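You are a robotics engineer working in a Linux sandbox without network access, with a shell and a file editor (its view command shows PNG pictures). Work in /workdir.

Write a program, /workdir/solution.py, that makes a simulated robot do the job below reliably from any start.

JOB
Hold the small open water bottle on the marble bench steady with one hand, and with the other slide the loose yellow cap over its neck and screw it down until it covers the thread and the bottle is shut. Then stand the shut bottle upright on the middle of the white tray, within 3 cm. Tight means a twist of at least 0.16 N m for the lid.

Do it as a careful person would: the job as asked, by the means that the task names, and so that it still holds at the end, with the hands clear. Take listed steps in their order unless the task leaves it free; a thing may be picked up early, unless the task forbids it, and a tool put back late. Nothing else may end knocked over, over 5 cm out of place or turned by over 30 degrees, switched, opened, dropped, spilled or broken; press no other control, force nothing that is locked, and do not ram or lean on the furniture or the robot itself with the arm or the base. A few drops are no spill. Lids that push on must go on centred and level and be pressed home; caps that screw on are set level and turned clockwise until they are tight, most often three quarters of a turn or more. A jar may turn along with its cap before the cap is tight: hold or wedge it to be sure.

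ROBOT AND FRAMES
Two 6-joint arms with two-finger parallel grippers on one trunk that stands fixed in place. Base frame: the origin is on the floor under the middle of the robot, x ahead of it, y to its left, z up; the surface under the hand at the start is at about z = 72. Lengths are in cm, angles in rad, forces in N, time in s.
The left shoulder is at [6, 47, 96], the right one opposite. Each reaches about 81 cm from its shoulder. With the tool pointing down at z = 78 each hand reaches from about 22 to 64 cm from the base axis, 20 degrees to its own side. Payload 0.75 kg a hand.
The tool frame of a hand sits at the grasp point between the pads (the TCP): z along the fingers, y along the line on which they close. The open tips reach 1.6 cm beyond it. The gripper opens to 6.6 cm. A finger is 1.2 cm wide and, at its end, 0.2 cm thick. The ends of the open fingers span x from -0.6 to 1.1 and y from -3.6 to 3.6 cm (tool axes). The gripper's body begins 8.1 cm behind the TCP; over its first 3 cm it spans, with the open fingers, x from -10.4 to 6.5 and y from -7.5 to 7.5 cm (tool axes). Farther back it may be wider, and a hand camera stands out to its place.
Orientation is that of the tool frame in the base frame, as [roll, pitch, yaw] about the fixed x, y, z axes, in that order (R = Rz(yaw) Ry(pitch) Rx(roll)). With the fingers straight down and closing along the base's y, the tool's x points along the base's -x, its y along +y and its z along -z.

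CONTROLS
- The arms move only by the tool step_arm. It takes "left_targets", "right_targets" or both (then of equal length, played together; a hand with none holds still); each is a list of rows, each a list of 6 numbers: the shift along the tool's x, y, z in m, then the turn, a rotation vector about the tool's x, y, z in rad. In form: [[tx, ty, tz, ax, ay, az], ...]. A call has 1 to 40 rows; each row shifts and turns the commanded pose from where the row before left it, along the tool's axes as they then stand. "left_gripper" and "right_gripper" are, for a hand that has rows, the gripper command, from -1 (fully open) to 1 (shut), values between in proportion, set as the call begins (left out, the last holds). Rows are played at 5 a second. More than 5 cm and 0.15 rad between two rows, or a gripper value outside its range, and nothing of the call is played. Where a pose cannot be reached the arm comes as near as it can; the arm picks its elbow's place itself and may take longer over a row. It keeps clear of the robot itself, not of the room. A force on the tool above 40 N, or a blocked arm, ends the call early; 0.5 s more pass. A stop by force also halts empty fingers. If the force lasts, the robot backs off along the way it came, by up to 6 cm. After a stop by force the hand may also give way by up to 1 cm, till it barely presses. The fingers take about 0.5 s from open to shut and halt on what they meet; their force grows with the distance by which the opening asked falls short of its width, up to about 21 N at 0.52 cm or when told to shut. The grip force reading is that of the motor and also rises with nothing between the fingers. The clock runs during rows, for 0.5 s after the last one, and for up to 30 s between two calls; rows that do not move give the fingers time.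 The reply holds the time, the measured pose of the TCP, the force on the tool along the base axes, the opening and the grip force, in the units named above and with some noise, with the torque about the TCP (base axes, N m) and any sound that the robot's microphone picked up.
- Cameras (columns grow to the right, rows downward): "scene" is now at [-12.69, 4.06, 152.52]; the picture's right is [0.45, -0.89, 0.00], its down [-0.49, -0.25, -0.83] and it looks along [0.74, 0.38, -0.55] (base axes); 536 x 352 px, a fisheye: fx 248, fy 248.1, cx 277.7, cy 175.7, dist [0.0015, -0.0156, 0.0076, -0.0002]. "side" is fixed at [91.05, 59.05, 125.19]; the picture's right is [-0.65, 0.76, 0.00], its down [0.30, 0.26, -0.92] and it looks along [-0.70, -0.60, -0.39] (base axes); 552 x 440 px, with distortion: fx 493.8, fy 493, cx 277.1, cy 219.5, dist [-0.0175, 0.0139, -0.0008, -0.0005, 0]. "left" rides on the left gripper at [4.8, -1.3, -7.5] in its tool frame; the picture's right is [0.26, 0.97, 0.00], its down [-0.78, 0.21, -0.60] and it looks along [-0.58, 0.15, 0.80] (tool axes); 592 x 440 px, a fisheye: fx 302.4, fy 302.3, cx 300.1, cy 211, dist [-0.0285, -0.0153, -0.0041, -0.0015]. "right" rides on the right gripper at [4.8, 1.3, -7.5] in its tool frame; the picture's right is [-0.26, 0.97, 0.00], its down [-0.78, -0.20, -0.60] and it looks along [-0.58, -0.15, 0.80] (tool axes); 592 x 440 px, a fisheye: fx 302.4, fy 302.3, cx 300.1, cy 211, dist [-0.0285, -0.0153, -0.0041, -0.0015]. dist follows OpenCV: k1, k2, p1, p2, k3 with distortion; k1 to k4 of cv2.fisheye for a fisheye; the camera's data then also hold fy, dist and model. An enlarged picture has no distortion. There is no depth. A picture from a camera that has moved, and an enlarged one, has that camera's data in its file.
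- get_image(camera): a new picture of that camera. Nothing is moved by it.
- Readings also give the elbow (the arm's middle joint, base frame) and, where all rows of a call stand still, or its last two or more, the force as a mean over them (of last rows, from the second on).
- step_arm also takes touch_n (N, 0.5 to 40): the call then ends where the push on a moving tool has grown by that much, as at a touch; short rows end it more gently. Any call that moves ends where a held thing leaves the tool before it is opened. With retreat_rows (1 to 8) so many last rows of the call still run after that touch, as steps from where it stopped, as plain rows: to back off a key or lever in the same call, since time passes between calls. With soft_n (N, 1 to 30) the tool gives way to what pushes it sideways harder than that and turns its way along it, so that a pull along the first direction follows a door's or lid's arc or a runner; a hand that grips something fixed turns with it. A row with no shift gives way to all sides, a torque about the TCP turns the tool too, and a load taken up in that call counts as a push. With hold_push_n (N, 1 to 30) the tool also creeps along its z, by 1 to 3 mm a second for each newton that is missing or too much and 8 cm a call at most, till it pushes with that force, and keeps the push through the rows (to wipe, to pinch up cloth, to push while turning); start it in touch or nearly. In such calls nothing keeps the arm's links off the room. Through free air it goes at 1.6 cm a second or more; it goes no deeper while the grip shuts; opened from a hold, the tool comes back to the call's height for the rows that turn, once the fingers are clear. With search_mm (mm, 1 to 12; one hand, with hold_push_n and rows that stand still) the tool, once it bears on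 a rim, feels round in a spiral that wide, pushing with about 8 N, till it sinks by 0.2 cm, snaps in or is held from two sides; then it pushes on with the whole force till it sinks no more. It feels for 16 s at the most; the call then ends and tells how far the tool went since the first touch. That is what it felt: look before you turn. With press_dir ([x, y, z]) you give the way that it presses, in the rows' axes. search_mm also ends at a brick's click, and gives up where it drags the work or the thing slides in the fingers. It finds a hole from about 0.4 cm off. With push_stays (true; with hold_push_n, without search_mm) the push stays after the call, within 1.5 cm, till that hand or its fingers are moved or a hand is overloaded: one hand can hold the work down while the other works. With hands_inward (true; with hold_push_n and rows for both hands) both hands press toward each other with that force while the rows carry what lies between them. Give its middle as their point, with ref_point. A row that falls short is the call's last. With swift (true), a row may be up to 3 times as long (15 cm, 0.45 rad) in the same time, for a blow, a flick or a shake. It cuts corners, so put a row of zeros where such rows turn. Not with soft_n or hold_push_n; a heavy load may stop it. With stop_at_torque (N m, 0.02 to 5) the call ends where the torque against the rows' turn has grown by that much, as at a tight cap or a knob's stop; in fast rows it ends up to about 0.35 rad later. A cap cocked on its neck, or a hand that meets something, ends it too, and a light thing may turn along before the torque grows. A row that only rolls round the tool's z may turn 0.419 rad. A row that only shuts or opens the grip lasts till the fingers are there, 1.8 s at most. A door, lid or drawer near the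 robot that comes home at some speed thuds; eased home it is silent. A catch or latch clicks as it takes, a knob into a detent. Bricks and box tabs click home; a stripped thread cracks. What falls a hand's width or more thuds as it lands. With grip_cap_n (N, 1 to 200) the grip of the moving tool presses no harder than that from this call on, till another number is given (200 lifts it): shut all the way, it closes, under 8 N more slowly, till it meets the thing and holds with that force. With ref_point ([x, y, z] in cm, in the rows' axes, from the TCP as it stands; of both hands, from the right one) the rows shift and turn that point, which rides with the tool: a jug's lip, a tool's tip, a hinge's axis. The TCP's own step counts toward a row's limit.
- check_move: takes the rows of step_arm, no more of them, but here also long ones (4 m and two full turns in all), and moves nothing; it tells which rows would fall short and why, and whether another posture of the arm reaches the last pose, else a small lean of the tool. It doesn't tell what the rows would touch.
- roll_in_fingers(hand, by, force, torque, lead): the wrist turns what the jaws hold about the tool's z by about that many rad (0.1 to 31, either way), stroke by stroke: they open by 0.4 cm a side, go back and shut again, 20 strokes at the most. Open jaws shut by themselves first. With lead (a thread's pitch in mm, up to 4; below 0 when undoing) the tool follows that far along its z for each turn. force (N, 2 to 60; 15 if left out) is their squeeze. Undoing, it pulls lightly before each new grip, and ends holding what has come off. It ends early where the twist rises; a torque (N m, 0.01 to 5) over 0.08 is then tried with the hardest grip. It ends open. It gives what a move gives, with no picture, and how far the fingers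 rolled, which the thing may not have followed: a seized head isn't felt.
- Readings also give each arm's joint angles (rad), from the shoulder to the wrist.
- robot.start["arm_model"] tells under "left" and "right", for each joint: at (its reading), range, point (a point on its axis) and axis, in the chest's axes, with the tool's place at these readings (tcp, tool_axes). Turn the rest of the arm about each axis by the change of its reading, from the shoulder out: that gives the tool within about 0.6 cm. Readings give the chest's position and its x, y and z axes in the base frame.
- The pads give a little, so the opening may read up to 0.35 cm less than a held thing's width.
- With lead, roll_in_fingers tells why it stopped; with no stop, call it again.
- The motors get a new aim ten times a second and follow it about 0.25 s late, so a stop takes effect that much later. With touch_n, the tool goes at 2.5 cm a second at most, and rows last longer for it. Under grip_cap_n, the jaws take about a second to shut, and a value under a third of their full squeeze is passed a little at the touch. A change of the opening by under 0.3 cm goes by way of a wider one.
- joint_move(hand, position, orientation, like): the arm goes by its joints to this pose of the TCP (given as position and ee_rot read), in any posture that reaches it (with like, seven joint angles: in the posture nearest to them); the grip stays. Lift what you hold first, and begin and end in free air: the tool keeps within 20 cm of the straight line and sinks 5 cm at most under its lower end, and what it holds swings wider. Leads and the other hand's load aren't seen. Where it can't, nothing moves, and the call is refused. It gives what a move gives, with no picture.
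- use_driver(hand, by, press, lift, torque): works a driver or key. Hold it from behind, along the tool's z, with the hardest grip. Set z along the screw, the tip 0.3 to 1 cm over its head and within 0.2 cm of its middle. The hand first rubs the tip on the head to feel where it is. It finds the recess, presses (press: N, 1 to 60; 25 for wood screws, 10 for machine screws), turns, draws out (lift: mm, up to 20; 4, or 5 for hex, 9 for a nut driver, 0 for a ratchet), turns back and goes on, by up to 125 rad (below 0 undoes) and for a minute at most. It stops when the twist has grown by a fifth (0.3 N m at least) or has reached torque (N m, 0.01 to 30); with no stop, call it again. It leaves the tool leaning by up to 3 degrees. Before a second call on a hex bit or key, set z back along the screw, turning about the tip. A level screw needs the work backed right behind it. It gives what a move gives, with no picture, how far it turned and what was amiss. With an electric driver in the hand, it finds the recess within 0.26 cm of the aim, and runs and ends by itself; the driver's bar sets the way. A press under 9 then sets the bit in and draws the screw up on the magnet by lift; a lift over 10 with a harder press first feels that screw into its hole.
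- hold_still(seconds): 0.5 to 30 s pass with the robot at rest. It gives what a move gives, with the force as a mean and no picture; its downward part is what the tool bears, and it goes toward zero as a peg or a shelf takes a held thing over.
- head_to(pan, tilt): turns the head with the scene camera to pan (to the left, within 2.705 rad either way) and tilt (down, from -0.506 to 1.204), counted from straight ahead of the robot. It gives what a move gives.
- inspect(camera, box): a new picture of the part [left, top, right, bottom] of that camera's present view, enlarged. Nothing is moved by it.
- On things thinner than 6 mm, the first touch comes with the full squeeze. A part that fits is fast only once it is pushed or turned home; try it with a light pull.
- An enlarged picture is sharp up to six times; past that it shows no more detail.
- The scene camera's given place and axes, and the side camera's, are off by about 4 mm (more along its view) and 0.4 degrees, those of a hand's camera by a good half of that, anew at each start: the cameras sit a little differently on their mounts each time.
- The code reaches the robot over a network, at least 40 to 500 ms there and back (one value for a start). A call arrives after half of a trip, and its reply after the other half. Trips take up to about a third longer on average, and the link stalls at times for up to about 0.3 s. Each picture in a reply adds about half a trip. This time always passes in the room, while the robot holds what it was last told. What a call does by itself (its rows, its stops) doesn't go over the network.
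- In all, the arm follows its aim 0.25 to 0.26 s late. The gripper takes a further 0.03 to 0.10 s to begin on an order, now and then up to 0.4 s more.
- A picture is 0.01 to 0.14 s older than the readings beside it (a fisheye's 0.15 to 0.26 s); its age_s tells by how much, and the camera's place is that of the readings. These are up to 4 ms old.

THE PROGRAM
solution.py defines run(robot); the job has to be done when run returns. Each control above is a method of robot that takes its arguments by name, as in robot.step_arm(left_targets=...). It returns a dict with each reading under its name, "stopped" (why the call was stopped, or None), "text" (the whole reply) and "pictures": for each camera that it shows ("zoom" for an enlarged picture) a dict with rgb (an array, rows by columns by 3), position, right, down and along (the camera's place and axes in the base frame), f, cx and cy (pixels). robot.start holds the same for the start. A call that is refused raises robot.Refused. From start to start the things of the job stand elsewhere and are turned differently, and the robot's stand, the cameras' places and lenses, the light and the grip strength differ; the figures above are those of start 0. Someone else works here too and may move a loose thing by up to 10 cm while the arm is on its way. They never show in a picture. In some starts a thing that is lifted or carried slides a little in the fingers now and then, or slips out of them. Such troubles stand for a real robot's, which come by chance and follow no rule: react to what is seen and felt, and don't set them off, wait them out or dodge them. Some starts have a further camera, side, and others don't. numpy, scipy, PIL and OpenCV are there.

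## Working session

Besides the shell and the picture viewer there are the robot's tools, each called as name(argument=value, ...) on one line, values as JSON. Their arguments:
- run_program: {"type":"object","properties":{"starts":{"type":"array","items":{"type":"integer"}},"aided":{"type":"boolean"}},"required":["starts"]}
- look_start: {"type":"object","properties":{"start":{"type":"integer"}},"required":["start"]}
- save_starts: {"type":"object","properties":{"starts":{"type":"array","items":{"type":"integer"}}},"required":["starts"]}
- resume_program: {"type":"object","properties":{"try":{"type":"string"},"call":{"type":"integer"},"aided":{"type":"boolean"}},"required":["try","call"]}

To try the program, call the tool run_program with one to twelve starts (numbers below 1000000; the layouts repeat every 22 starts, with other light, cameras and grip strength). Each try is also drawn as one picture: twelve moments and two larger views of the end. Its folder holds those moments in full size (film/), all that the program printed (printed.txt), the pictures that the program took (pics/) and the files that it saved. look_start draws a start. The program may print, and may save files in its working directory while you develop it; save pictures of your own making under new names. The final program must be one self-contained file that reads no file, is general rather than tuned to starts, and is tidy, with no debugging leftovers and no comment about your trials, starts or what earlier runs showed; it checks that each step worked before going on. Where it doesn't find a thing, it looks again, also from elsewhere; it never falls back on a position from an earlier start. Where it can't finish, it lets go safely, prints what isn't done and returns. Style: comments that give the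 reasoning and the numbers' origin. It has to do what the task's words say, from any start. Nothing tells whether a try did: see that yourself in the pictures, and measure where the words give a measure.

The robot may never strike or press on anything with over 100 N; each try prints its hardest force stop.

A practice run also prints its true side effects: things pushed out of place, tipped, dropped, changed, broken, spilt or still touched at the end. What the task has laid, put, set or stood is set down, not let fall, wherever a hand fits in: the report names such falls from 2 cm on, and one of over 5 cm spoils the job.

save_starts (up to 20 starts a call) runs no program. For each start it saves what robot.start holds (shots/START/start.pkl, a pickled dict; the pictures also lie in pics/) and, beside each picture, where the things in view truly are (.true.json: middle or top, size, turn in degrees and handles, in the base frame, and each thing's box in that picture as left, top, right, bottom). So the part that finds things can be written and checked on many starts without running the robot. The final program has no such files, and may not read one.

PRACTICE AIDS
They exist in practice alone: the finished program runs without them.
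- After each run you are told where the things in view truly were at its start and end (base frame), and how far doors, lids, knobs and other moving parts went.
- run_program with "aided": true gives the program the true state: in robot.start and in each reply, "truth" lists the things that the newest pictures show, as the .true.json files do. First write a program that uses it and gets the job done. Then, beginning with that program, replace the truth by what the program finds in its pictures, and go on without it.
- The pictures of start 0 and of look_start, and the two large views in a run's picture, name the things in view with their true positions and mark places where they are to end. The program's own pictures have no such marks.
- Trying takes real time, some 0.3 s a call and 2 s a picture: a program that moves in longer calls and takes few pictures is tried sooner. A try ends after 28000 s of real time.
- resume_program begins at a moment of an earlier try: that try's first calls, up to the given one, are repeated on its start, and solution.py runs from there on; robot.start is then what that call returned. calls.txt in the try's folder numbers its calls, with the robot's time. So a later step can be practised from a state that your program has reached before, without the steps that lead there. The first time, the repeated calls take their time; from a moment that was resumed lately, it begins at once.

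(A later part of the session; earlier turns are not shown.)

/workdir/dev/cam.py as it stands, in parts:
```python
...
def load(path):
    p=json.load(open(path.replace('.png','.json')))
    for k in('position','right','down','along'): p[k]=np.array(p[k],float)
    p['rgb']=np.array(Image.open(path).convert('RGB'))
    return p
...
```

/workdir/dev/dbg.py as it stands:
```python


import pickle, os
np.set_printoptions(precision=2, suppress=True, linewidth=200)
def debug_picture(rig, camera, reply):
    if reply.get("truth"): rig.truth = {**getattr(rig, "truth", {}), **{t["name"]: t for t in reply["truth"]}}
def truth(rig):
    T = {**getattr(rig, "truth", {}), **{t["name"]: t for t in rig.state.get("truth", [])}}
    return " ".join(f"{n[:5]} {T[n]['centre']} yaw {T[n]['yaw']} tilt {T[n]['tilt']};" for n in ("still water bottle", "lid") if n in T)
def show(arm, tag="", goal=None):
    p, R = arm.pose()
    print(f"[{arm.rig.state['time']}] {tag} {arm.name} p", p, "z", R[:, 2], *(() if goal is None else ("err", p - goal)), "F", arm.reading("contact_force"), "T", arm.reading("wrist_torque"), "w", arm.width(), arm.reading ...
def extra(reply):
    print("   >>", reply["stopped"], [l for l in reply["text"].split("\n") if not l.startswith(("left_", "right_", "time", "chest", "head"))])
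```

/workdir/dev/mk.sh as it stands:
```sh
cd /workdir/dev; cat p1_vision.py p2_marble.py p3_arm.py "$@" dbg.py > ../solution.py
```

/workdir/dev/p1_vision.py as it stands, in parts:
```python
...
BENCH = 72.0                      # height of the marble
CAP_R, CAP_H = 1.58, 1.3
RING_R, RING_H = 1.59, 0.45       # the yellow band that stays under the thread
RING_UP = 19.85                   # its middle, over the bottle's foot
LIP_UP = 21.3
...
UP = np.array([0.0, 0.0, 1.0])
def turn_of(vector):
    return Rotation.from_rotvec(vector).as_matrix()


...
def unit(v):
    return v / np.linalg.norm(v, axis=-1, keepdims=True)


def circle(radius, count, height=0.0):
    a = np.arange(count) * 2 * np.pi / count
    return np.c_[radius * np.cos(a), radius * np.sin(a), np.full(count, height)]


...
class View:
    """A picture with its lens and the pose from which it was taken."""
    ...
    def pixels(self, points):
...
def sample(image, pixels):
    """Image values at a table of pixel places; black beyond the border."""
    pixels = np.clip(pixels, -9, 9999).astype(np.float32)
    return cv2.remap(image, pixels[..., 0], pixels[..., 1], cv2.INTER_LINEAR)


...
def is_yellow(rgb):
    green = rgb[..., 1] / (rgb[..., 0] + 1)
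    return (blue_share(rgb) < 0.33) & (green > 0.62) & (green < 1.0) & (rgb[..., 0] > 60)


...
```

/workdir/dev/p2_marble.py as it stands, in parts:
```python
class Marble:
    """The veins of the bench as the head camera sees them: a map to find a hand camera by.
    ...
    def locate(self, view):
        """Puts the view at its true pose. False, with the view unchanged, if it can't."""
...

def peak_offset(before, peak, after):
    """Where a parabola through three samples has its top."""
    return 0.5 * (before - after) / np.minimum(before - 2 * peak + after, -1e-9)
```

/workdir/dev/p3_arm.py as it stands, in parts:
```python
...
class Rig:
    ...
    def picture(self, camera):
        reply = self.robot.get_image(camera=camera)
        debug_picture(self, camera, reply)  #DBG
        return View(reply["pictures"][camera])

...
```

View /tmp/m.png

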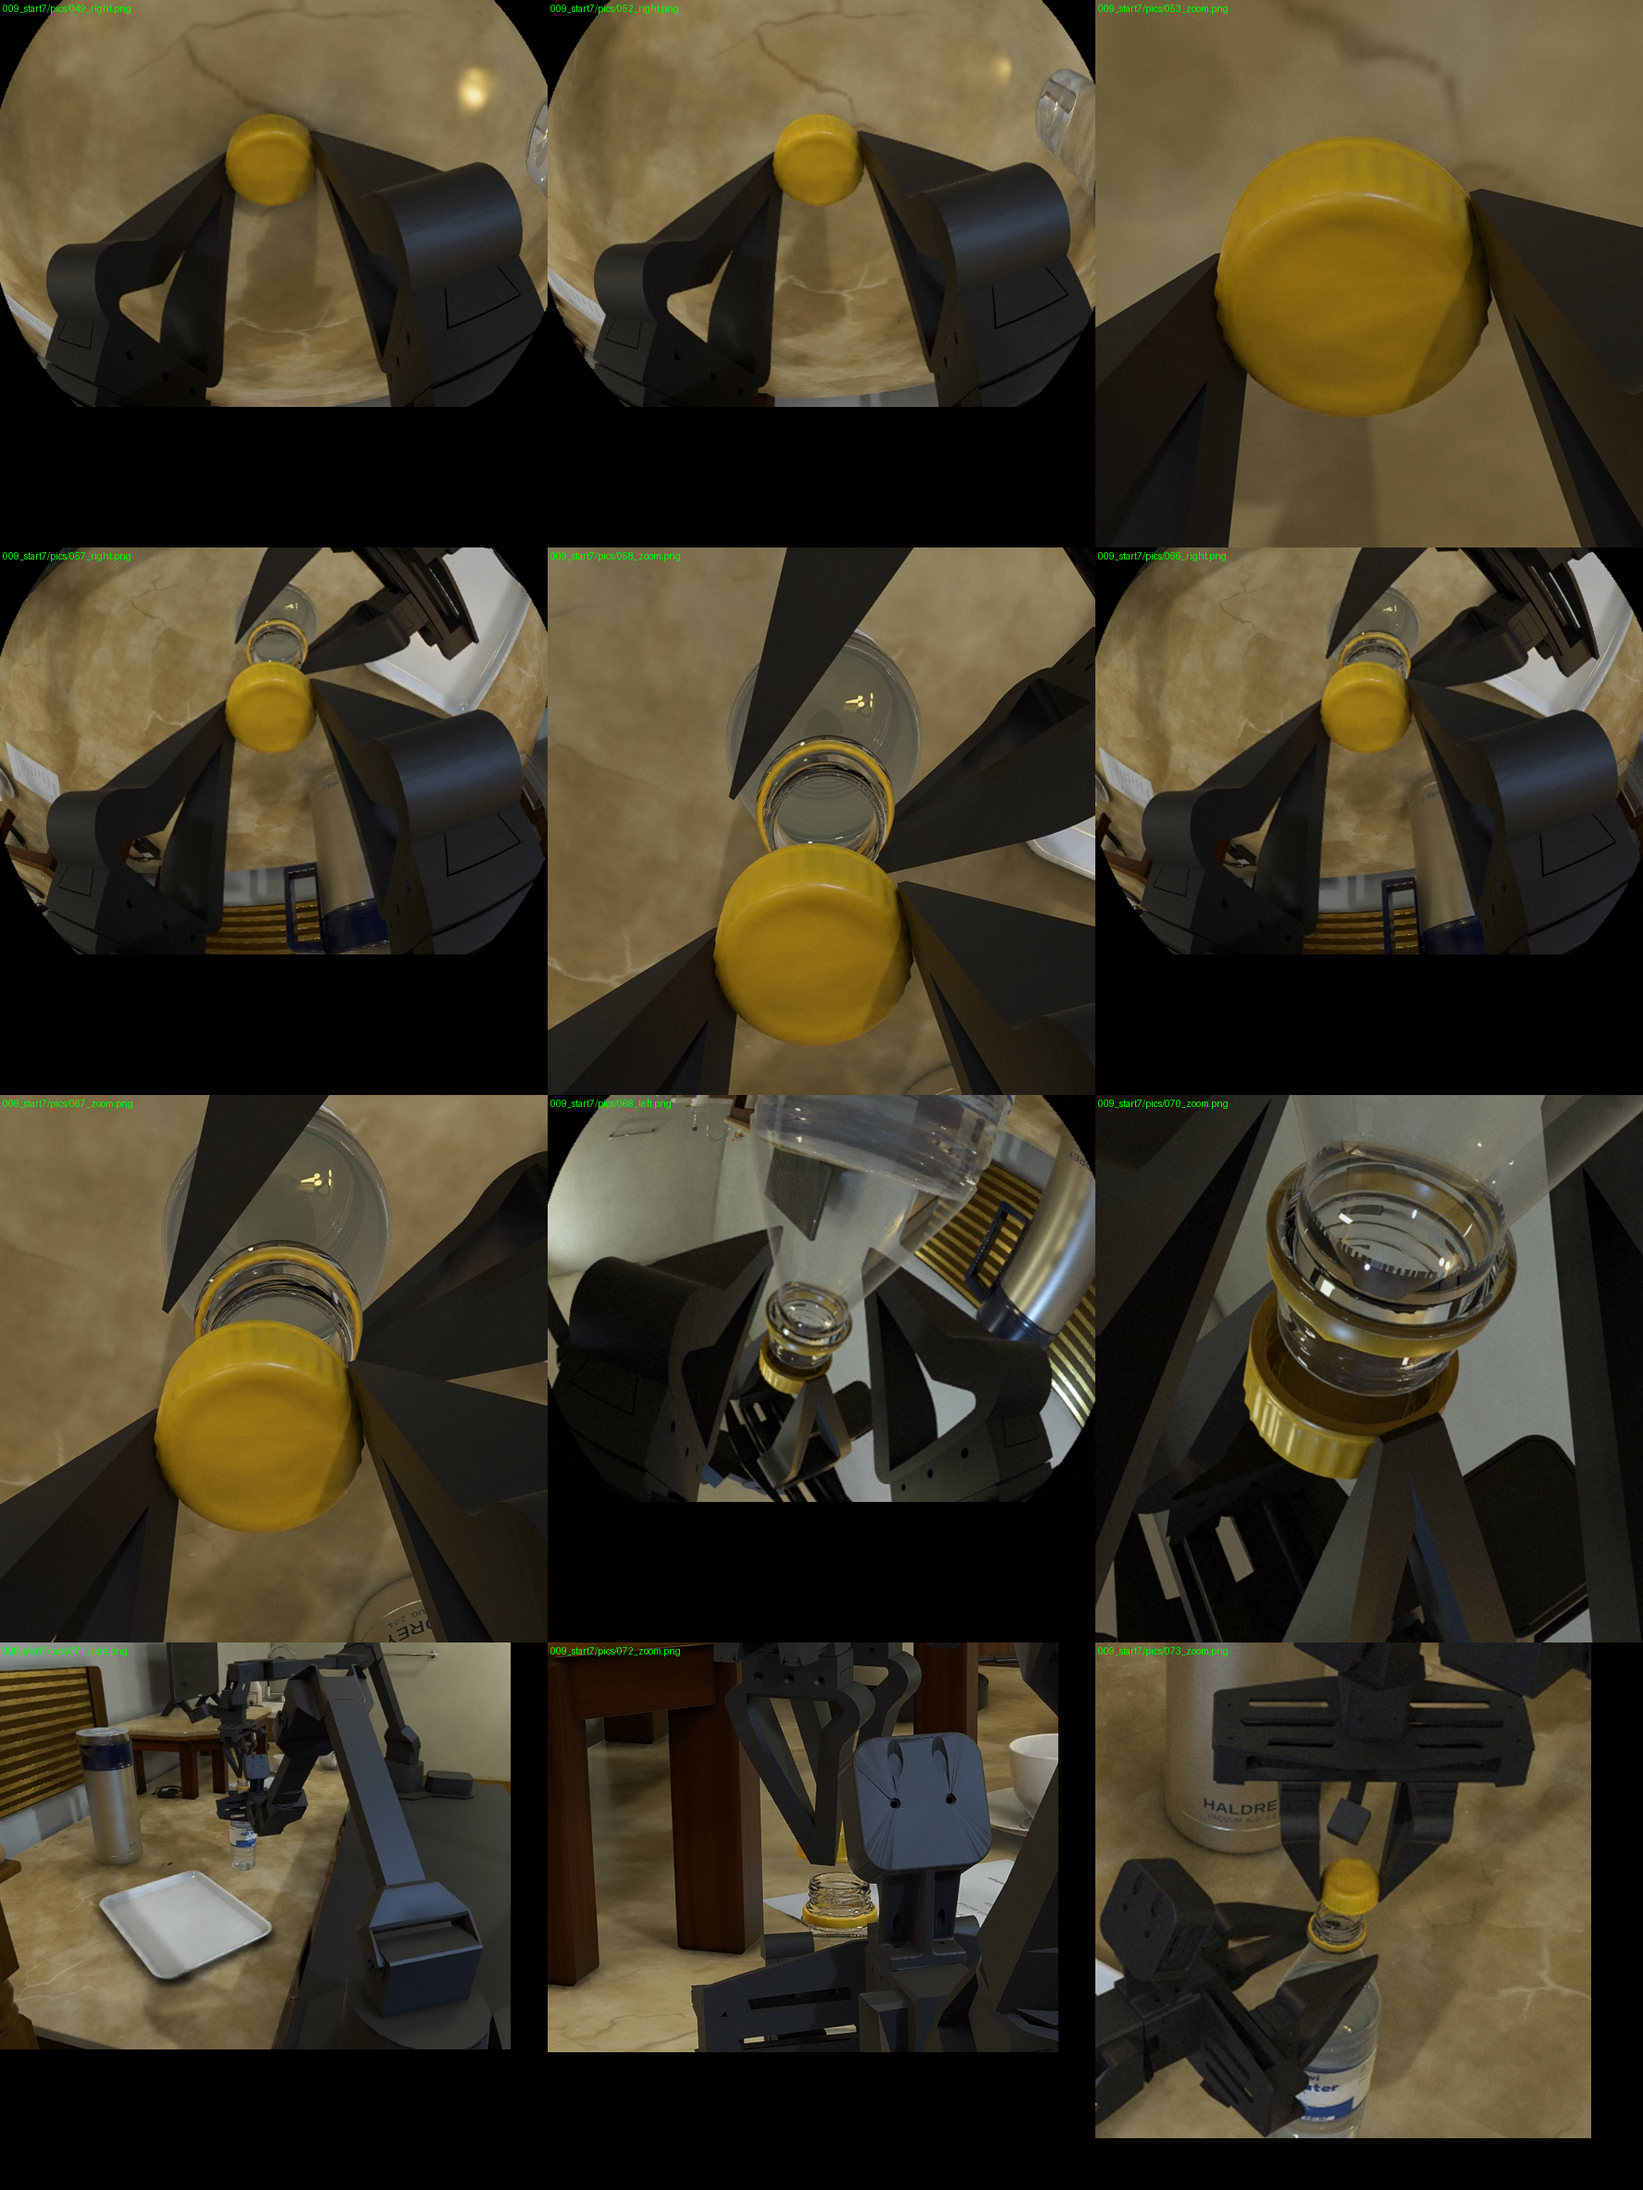

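```bash
cd /workdir/dev; cat >> p1_vision.py <<'E'


def fit_edges(view, rim, middle, axis, leeway, reaches):
    """Moves a round yellow thing till its outline lies on the yellow edges in the picture.

    rim(middle, axes) gives points of the outline and the way that is outward at each, both
    counted from the middle along the thing's own axes. leeway is how far the middle (cm, three
    numbers) and the axis (rad) may be off; reaches are the search widths (cm) of each round.
    Returns the middle, the axis and the share of the outline that was found.
    """
    axes = Rotation.align_vectors([axis], [UP])[0].as_matrix()
    change, spread = np.zeros(5), np.r_[leeway, leeway[-1]]
    yellowness = view.rgb[..., 0] * 0.55 - view.rgb[..., 2]      # zero on marble
    yellowness = cv2.GaussianBlur(np.maximum(yellowness, 0), (0, 0), 1.0)

    def pose(change):
        return middle + change[:3], axes @ turn_of([*change[3:], 0])

    def drawn(change, points):
        at, turned = pose(change)
        return view.pixels(at + points @ turned.T)

    for reach in reaches:
        points, outward = rim(*pose(change))
        start = drawn(change, points)
        per_cm = view.focal[0] / np.linalg.norm(pose(change)[0] - view.place)
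        normal = unit(drawn(change, points + 0.01 * outward) - start)
        steps = np.arange(-reach * per_cm, reach * per_cm + 0.1, 0.5)
        lines = start[:, None] + steps[:, None] * normal[:, None]
        profile = sample(yellowness, lines)
        fall = (profile[:, :-4] - profile[:, 4:]) * is_yellow(sample(view.rgb, lines[:, 2:-2] - 2.5 * normal[:, None]))
        best = np.clip(fall.argmax(1), 1, fall.shape[1] - 2)
        rows = np.arange(len(best))
        found = fall[rows, best] > 3
        if found.sum() < 10:
            return middle, axis, 0.0
        edge = steps[best + 2] + 0.5 * np.clip(peak_offset(*(fall[rows, best + k] for k in (-1, 0, 1))), -1, 1)

        def misses(change):
            return (((drawn(change, points) - start) * normal).sum(1) - edge)[found] / per_cm

        # Edges scatter by about 0.02 cm; neighbours share their errors, hence the loose 0.1.
        def costs(change):
            soft = max(0.02, reach / 6)
            miss = misses(change)
            return np.r_[np.sign(miss) * soft * np.sqrt(np.log1p((miss / soft) ** 2)) / 0.1, change / spread]

        change = least_squares(costs, change).x
    debug_fit(view, drawn(change, points), (start + edge[:, None] * normal)[found])  #DBG
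    at, turned = pose(change)
    return at, turned[:, 2], (np.abs(misses(change)) < 0.05).sum() / len(points)


def fit_cap(view, middle, axis, leeway, reaches=(0.5, 0.25, 0.12)):
    """The cap seen from above: its lower rim bounds it in front, its upper rim behind."""
    def rim(at, axes):
        outward = circle(1, 72)
        facing = outward @ unit((view.place - at) @ axes * [1, 1, 0])
        points = np.where(facing[:, None] > 0, CAP_R * outward - CAP_H / 2 * UP,
                          CAP_TOP_R * outward + CAP_SHOULDER * UP)
        keep = np.abs(facing) > 0.2
        return points[keep], outward[keep]
    return fit_edges(view, rim, middle, axis, leeway, reaches)


def fit_ring(view, middle, leeway, reaches=(0.5, 0.25, 0.12)):
    """The band seen from above: the lower edge of the half that faces the camera."""
    def rim(at, axes):
        outward = circle(1, 120)
        outward = outward[outward @ unit((view.place - at) @ axes * [1, 1, 0]) > 0]
        return RING_R * outward - RING_H / 2 * UP, outward
    middle, _, share = fit_edges(view, rim, middle, UP, (*leeway, 1e-4), reaches)
    return middle, share


def peak_offset(before, peak, after):
    """Where a parabola through three samples has its top."""
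    return 0.5 * (before - after) / np.minimum(before - 2 * peak + after, -1e-9)
E
python3 - <<'E'
s=open('p2_marble.py').read()
s=s[:s.index('\n\ndef peak_offset')]
open('p2_marble.py','w').write(s)
s=open('p1_vision.py').read()
s=s.replace("CAP_R, CAP_H = 1.58, 1.3\n","CAP_R, CAP_H = 1.58, 1.3\nCAP_TOP_R, CAP_SHOULDER = 1.53, 0.55   # its rounded upper rim: radius, height over the middle\n")
open('p1_vision.py','w').write(s)
E
cat >> dbg.py <<'E'
FITS=[]
def debug_fit(view, model, edges):
    im = cv2.resize(view.rgb.astype(np.uint8), None, fx=2, fy=2)
    for p in edges: cv2.circle(im, tuple(int(round(v*2+.5)) for v in p), 2, (255, 0, 0), -1)
    for p in model: cv2.circle(im, tuple(int(round(v*2+.5)) for v in p), 1, (0, 0, 255), -1)
    FITS.append(im)
    if os.path.basename(os.getcwd()) != "dev": cv2.imwrite(f"fit{len(FITS):02d}.jpg", im[..., ::-1])
E
cat > mklib.sh <<'E'
cd /workdir/dev; cat p1_vision.py p2_marble.py p3_arm.py dbg.py > lib.py
E
bash mklib.sh; cat > t3.py <<'E'
from lib import *
import cam,glob
d='../runs/009_start7/pics/'
st=pickle.load(open('../runs/009_start7/state.pkl','rb'))
m=Marble.__new__(Marble);m.grid=np.stack(np.broadcast_arrays(m.XS[:, None], m.YS, BENCH), -1);m.map=st['map']
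for a,b,tcp in(('057_right','058_zoom',[42.32,-9.42,98.37]),('066_right','067_zoom',[42.17,-9.44,96.08])):
    v=View(cam.load(d+a+'.png'));print(m.locate(v));z=View(cam.load(d+b+'.png'));z.place,z.axes=v.place,v.axes
    for w in(v,z):
        c,ax,sh=fit_cap(w,np.array(tcp)-1.1*UP,UP,(.5,.5,.3,.1));print('cap',c,np.degrees(ax[:2]),sh)
        r,sh=fit_ring(w,st['ring'],(.5,.5,.3));print('ring',r,sh,c-r)
cv2.imwrite('/tmp/m.png',np.vstack([np.hstack(FITS[2:4]),np.hstack(FITS[6:8])])[200:-200:,:,::-1][::1])
E
python3 t3.py; python3 -c "
import cv2;i=cv2.imread('/tmp/m.png');cv2.imwrite('/tmp/m.png',cv2.resize(i,None,fx=.6,fy=.6,interpolation=cv2.INTER_AREA))"
```

```text
True
cap [42.26 -9.59 97.23] [0.7  0.36] 0.9354838709677419
ring [41.79 -9.18 91.88] 0.38333333333333336 [ 0.47 -0.4   5.35]
cap [42.26 -9.57 97.25] [0.35 0.93] 0.96875
ring [41.87 -9.21 91.85] 1.0 [ 0.39 -0.37  5.41]
True
cap [42.17 -9.61 94.91] [0.67 0.24] 0.9354838709677419
ring [41.87 -9.18 91.93] 0.8 [ 0.3  -0.43  2.98]
cap [42.16 -9.59 94.95] [0.36 0.83] 0.9354838709677419
ring [41.92 -9.19 91.91] 1.0 [ 0.24 -0.41  3.04]
```

View /tmp/m.png

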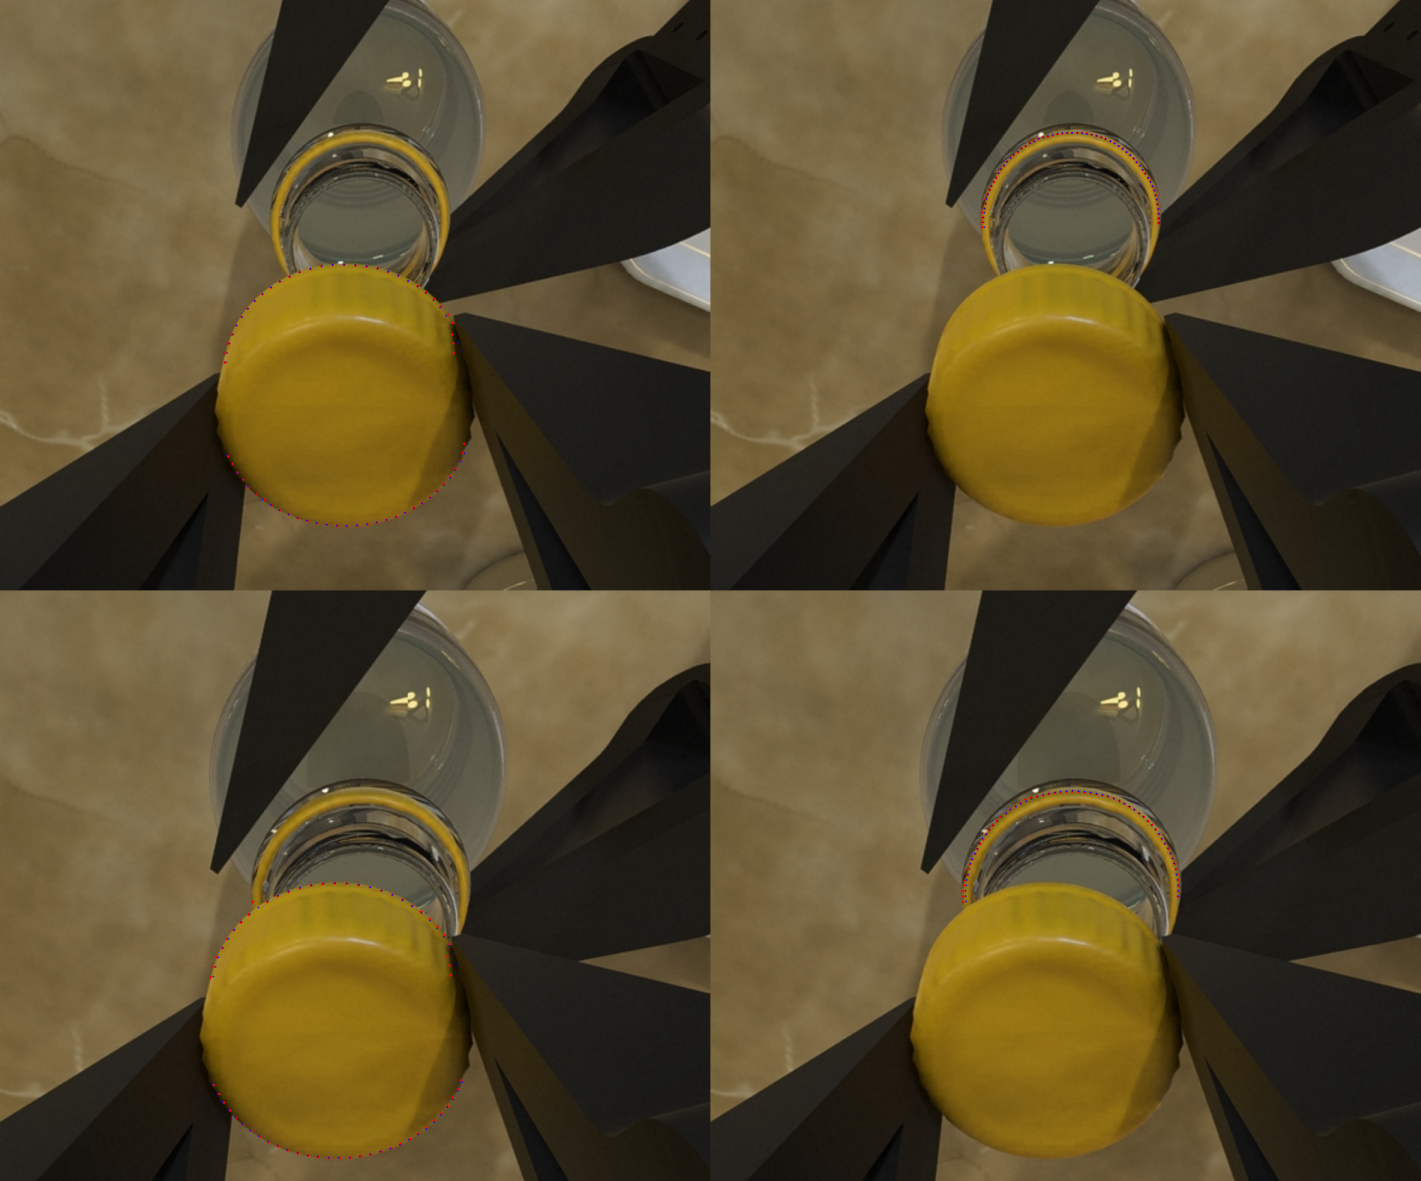

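```bash
cd /workdir; ls -la . dev runs; cat dev/mk.sh; cat dev/p1_vision.py
```

```text
.:
total 60
drwxr-xr-x  7 agent agent  4096 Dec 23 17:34 .
drwxr-xr-x 22 root  root   4096 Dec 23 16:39 ..
drwxr-xr-x  2 agent agent  4096 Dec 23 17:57 dev
-rw-r--r--  1 agent agent   659 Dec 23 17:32 mont.py
drwxr-xr-x  2 agent agent  4096 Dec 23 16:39 pics
drwxr-xr-x 31 agent agent  4096 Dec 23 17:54 runs
drwxr-xr-x 42 agent agent  4096 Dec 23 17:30 shots
-rw-r--r--  1 agent agent 24326 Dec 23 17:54 solution.py
drwxr-xr-x  3 agent agent  4096 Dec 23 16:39 start0
-rw-r--r--  1 agent agent   748 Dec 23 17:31 tools_list.py

dev:
total 128
drwxr-xr-x 2 agent agent  4096 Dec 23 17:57 .
drwxr-xr-x 7 agent agent  4096 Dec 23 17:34 ..
-rw-r--r-- 1 agent agent  2223 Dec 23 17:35 base.py
-rw-r--r-- 1 agent agent  3220 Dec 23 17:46 bk.py
-rw-r--r-- 1 agent agent  1819 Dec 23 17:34 cam.py
-rw-r--r-- 1 agent agent  1365 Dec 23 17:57 dbg.py
-rw-r--r-- 1 agent agent  1031 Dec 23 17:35 e1.py
-rw-r--r-- 1 agent agent  1152 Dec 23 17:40 e2.py
-rw-r--r-- 1 agent agent   970 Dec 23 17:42 e3.py
-rw-r--r-- 1 agent agent  1582 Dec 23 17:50 e4.py
-rw-r--r-- 1 agent agent  2208 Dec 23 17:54 e5.py
-rw-r--r-- 1 agent agent   997 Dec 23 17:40 kin.py
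-rw-r--r-- 1 agent agent 26218 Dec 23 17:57 lib.py
-rw-r--r-- 1 agent agent    86 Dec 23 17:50 mk.sh
-rw-r--r-- 1 agent agent    73 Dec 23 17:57 mklib.sh
-rw-r--r-- 1 agent agent 11649 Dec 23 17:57 p1_vision.py
-rw-r--r-- 1 agent agent  3857 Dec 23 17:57 p2_marble.py
-rw-r--r-- 1 agent agent  9347 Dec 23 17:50 p3_arm.py
-rw-r--r-- 1 agent agent  3700 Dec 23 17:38 reg.py
-rw-r--r-- 1 agent agent   886 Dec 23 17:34 t1.py
-rw-r--r-- 1 agent agent   820 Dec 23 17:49 t2.py
-rw-r--r-- 1 agent agent   744 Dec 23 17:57 t3.py

runs:
total 124
drwxr-xr-x 31 agent agent 4096 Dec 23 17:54 .
drwxr-xr-x  7 agent agent 4096 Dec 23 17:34 ..
drwxr-xr-x  4 agent agent 4096 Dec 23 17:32 003_start0
drwxr-xr-x  4 agent agent 4096 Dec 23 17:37 004_start0
drwxr-xr-x  4 agent agent 4096 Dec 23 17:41 005_start0
drwxr-xr-x  4 agent agent 4096 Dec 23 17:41 005_start1
drwxr-xr-x  4 agent agent 4096 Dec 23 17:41 005_start2
drwxr-xr-x  4 agent agent 4096 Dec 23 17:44 006_start0
drwxr-xr-x  4 agent agent 4096 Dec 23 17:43 006_start1
drwxr-xr-x  4 agent agent 4096 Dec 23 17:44 006_start10
drwxr-xr-x  4 agent agent 4096 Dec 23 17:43 006_start11
drwxr-xr-x  4 agent agent 4096 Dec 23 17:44 006_start2
drwxr-xr-x  4 agent agent 4096 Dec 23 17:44 006_start3
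drwxr-xr-x  4 agent agent 4096 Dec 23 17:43 006_start4
drwxr-xr-x  4 agent agent 4096 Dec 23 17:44 006_start5
drwxr-xr-x  4 agent agent 4096 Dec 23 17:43 006_start6
drwxr-xr-x  4 agent agent 4096 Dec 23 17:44 006_start7
drwxr-xr-x  4 agent agent 4096 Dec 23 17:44 006_start8
drwxr-xr-x  4 agent agent 4096 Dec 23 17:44 006_start9
drwxr-xr-x  4 agent agent 4096 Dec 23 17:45 007_start12
drwxr-xr-x  4 agent agent 4096 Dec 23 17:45 007_start13
drwxr-xr-x  4 agent agent 4096 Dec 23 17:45 007_start14
drwxr-xr-x  4 agent agent 4096 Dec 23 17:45 007_start15
drwxr-xr-x  4 agent agent 4096 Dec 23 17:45 007_start16
drwxr-xr-x  4 agent agent 4096 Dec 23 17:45 007_start17
drwxr-xr-x  4 agent agent 4096 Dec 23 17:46 007_start18
drwxr-xr-x  4 agent agent 4096 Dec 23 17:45 007_start19
drwxr-xr-x  4 agent agent 4096 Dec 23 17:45 007_start20
drwxr-xr-x  4 agent agent 4096 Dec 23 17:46 007_start21
drwxr-xr-x  4 agent agent 4096 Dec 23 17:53 008_start0
drwxr-xr-x  4 agent agent 4096 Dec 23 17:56 009_start7
cd /workdir/dev; cat p1_vision.py p2_marble.py p3_arm.py "$@" dbg.py > ../solution.py
import cv2
import numpy as np
from scipy.optimize import least_squares
from scipy.spatial.transform import Rotation

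# Sizes in cm, measured on the things and in enlarged pictures of them.
BENCH = 72.0                      # height of the marble
CAP_R, CAP_H = 1.58, 1.3
CAP_TOP_R, CAP_SHOULDER = 1.53, 0.55   # its rounded upper rim: radius, height over the middle
RING_R, RING_H = 1.59, 0.45       # the yellow band that stays under the thread
RING_UP = 19.85                   # its middle, over the bottle's foot
LIP_UP = 21.3
BODY_R = 3.2
LABEL_UP = (7.0, 11.5)
TRAY_SIZE, TRAY_RIM = (23.1, 29.7), 1.9
UP = np.array([0.0, 0.0, 1.0])


def turn_of(vector):
    return Rotation.from_rotvec(vector).as_matrix()


def vector_of(turn):
    return Rotation.from_matrix(turn).as_rotvec()


def unit(v):
    return v / np.linalg.norm(v, axis=-1, keepdims=True)


def circle(radius, count, height=0.0):
    a = np.arange(count) * 2 * np.pi / count
    return np.c_[radius * np.cos(a), radius * np.sin(a), np.full(count, height)]


# ---------------------------------------------------------------- pictures

class View:
    """A picture with its lens and the pose from which it was taken."""

    def __init__(self, picture):
        self.rgb = picture["rgb"].astype(np.float32)
        self.place = np.array(picture["position"], float)
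        axes = np.c_[picture["right"], picture["down"], picture["along"]]
        self.axes = Rotation.from_matrix(axes).as_matrix()
        self.focal = np.array([picture["f"], picture.get("fy", picture["f"])])
        self.middle = np.array([picture["cx"], picture["cy"]]) - 0.5   # to pixel middles
        self.fisheye = picture["dist"] if picture.get("model") == "fisheye" else None

    def _bend(self, angle):
        return 1 + sum(k * angle ** (2 * i + 2) for i, k in enumerate(self.fisheye))

    def pixels(self, points):
        c = (points - self.place) @ self.axes
        if self.fisheye is None:
            scale = 1 / np.maximum(c[..., 2], 1e-3)
        else:
            off = np.maximum(np.hypot(c[..., 0], c[..., 1]), 1e-9)
            angle = np.minimum(np.arctan2(off, c[..., 2]), 1.4)
            scale = angle * self._bend(angle) / off
        return c[..., :2] * scale[..., None] * self.focal + self.middle

    def rays(self, pixels):
        flat = (np.asarray(pixels, float) - self.middle) / self.focal
        if self.fisheye is not None:
            angle = bent = np.maximum(np.linalg.norm(flat, axis=-1), 1e-9)
            for _ in range(10):
                angle = np.minimum(bent / self._bend(angle), 1.4)
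            flat = flat * (np.tan(angle) / bent)[..., None]
        return unit(np.concatenate([flat, np.ones_like(flat[..., :1])], -1)) @ self.axes.T

    def at_height(self, pixels, z):
        rays = self.rays(pixels)
        return self.place + rays * ((z - self.place[2]) / rays[..., 2])[..., None]

    def colours(self, points):
        return sample(self.rgb, self.pixels(points))


def sample(image, pixels):
    """Image values at a table of pixel places; black beyond the border."""
    pixels = np.clip(pixels, -9, 9999).astype(np.float32)
    return cv2.remap(image, pixels[..., 0], pixels[..., 1], cv2.INTER_LINEAR)


def blue_share(rgb):
    """Blue over red: about 0.16 for the cap, 0.55 for marble, over 0.85 for white."""
    return (rgb[..., 2] + 2) / (rgb[..., 0] + 2)


def is_yellow(rgb):
    green = rgb[..., 1] / (rgb[..., 0] + 1)
    return (blue_share(rgb) < 0.33) & (green > 0.62) & (green < 1.0) & (rgb[..., 0] > 60)


def is_pale(rgb):
    return (blue_share(rgb) > 0.76) & (rgb[..., 2] > 60)


def yellow_pixels(view, most=3000):
    found = np.argwhere(is_yellow(view.rgb))[:, ::-1]
    return found[::len(found) // most + 1]


def on_bench(points):
    """Within the part of the bench that the arms can work on."""
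    return (points[:, 0] > 17) & (points[:, 0] < 70) & (np.abs(points[:, 1]) < 55)


def find_cap(view):
    """The middle of a cap-sized yellow patch that lies on the bench, or None."""
    spots = view.at_height(yellow_pixels(view), BENCH + CAP_H / 2)
    spots = spots[on_bench(spots)]
    if not len(spots):
        return None
    inside = np.r_[circle(0.5, 6), circle(1.25, 18)]
    around = circle(2.6, 24)
    score = (is_yellow(view.colours(spots[:, None] + inside)).mean(1)
             - is_yellow(view.colours(spots[:, None] + around)).mean(1))
    best = spots[score.argmax()]
    near = (score > score.max() - 0.1) & (np.linalg.norm(spots - best, axis=1) < 1.5)
    return spots[near].mean(0) if score.max() > 0.75 else None


def bottle_guesses(view):
    """Places, best first, where something pale and as slim as the bottle stands."""
    spots = np.mgrid[20:68, -45:45, 0:1].reshape(3, -1).T + BENCH * UP
    back = unit((view.place - spots) * [1, 1, 0])
    across = np.cross(UP, back)

    def pale(side, front, heights):
        base = spots + side * across + front * back
        return is_pale(view.colours(base[:, None] + heights[:, None] * UP)).mean(1)

    heights = np.arange(3.0, 12.0)
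    score = (np.mean([pale(side, 2.5, heights) for side in (-2, 0, 2)], 0)
             - np.mean([pale(side, 0, heights) for side in (-4.5, 4.5)], 0)
             - 0.5 * pale(0, 0, np.array([-6.0, -5.0, 18.0, 19.0])))
    guesses = []
    while score.max() > 0.3 and len(guesses) < 4:
        guesses.append(spots[score.argmax()])
        score[np.linalg.norm(spots - guesses[-1], axis=1) < 6] = 0
    return guesses


def find_ring(view, foot=BENCH):
    """The middle of the yellow band, known by the label under it, or None."""
    spots = view.at_height(yellow_pixels(view), foot + RING_UP)
    spots = spots[on_bench(spots)]
    if not len(spots):
        return None
    # Only the half that faces the camera shows plainly. Each yellow pixel is
    # tried as the nearest point of that half.
    back = unit((view.place - spots) * [1, 1, 0])
    across = np.cross(UP, back)
    spots = spots - RING_R * back

    def arc(radius, half_angle, drop=0.0):
        a = np.linspace(-half_angle, half_angle, 15)[:, None]
        rim = np.cos(a) * back[:, None] + np.sin(a) * across[:, None]
        return view.colours(spots[:, None] + radius * rim - drop * UP)

    band = is_yellow(arc(RING_R - 0.05, 1.4)).mean(1) - is_yellow(arc(RING_R + 0.4, 1.4, 0.4)).mean(1)
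    label = np.mean([is_pale(arc(BODY_R, 0.8, RING_UP - up)).mean(1)
                     for up in np.linspace(*LABEL_UP, 4)], 0)
    score = band * (label > 0.5)
    return spots[score.argmax()] if score.max() > 0.5 else None


def find_tray(view):
    """The tray's middle and heading, or None. Dark parts (the robot) count neither way."""
    cell = 0.5
    xs, ys = np.arange(0, 85, cell), np.arange(-35, 70, cell)
    grid = np.stack(np.broadcast_arrays(xs[:, None], ys, BENCH + TRAY_RIM), -1)
    rgb = view.colours(grid)
    vote = np.where(is_pale(rgb), 1, np.where((rgb[..., 0] > 60) & (blue_share(rgb) < 0.7), -1, 0))
    span = np.arange(-22, 22.1, cell)
    offsets = np.stack(np.broadcast_arrays(span[:, None], span, 0), -1)
    best = (0, None)
    for heading in np.radians(np.arange(0, 180, 3)):
        out = tray_distance(offsets, (np.zeros(3), heading))
        shape = np.where(out <= 0, 1, np.where(out < 2, -1, 0)).astype(np.float32)
        score = cv2.filter2D(vote.astype(np.float32), -1, shape, borderType=cv2.BORDER_CONSTANT)
        share = score.max() / np.abs(shape).sum()
        if share > best[0]:
            best = (share, (grid[np.unravel_index(score.argmax(), score.shape)], heading))
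    return best[1] if best[0] > 0.55 else None


def tray_distance(points, tray):
    """How far points lie outside the tray's outline, seen from above (0 inside)."""
    middle, heading = tray
    local = ((points - middle) @ turn_of(heading * UP))[..., :2]
    return np.linalg.norm(np.maximum(np.abs(local) - np.array(TRAY_SIZE) / 2, 0), axis=-1)


def fit_edges(view, rim, middle, axis, leeway, reaches):
    """Moves a round yellow thing till its outline lies on the yellow edges in the picture.

    rim(middle, axes) gives points of the outline and the way that is outward at each, both
    counted from the middle along the thing's own axes. leeway is how far the middle (cm, three
    numbers) and the axis (rad) may be off; reaches are the search widths (cm) of each round.
    Returns the middle, the axis and the share of the outline that was found.
    """
    axes = Rotation.align_vectors([axis], [UP])[0].as_matrix()
    change, spread = np.zeros(5), np.r_[leeway, leeway[-1]]
    yellowness = view.rgb[..., 0] * 0.55 - view.rgb[..., 2]      # zero on marble
    yellowness = cv2.GaussianBlur(np.maximum(yellowness, 0), (0, 0), 1.0)

    def pose(change):
        return middle + change[:3], axes @ turn_of([*change[3:], 0])

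    def drawn(change, points):
        at, turned = pose(change)
        return view.pixels(at + points @ turned.T)

    for reach in reaches:
        points, outward = rim(*pose(change))
        start = drawn(change, points)
        per_cm = view.focal[0] / np.linalg.norm(pose(change)[0] - view.place)
        normal = unit(drawn(change, points + 0.01 * outward) - start)
        steps = np.arange(-reach * per_cm, reach * per_cm + 0.1, 0.5)
        lines = start[:, None] + steps[:, None] * normal[:, None]
        profile = sample(yellowness, lines)
        fall = (profile[:, :-4] - profile[:, 4:]) * is_yellow(sample(view.rgb, lines[:, 2:-2] - 2.5 * normal[:, None]))
        best = np.clip(fall.argmax(1), 1, fall.shape[1] - 2)
        rows = np.arange(len(best))
        found = fall[rows, best] > 3
        if found.sum() < 10:
            return middle, axis, 0.0
        edge = steps[best + 2] + 0.5 * np.clip(peak_offset(*(fall[rows, best + k] for k in (-1, 0, 1))), -1, 1)

        def misses(change):
            return (((drawn(change, points) - start) * normal).sum(1) - edge)[found] / per_cm

        # Edges scatter by about 0.02 cm; neighbours share their errors, hence the loose 0.1.
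        def costs(change):
            soft = max(0.02, reach / 6)
            miss = misses(change)
            return np.r_[np.sign(miss) * soft * np.sqrt(np.log1p((miss / soft) ** 2)) / 0.1, change / spread]

        change = least_squares(costs, change).x
    debug_fit(view, drawn(change, points), (start + edge[:, None] * normal)[found])  #DBG
    at, turned = pose(change)
    return at, turned[:, 2], (np.abs(misses(change)) < 0.05).sum() / len(points)


def fit_cap(view, middle, axis, leeway, reaches=(0.5, 0.25, 0.12)):
    """The cap seen from above: its lower rim bounds it in front, its upper rim behind."""
    def rim(at, axes):
        outward = circle(1, 72)
        facing = outward @ unit((view.place - at) @ axes * [1, 1, 0])
        points = np.where(facing[:, None] > 0, CAP_R * outward - CAP_H / 2 * UP,
                          CAP_TOP_R * outward + CAP_SHOULDER * UP)
        keep = np.abs(facing) > 0.2
        return points[keep], outward[keep]
    return fit_edges(view, rim, middle, axis, leeway, reaches)


def fit_ring(view, middle, leeway, reaches=(0.5, 0.25, 0.12)):
    """The band seen from above: the lower edge of the half that faces the camera."""
    def rim(at, axes):
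        outward = circle(1, 120)
        outward = outward[outward @ unit((view.place - at) @ axes * [1, 1, 0]) > 0]
        return RING_R * outward - RING_H / 2 * UP, outward
    middle, _, share = fit_edges(view, rim, middle, UP, (*leeway, 1e-4), reaches)
    return middle, share


def peak_offset(before, peak, after):
    """Where a parabola through three samples has its top."""
    return 0.5 * (before - after) / np.minimum(before - 2 * peak + after, -1e-9)
```

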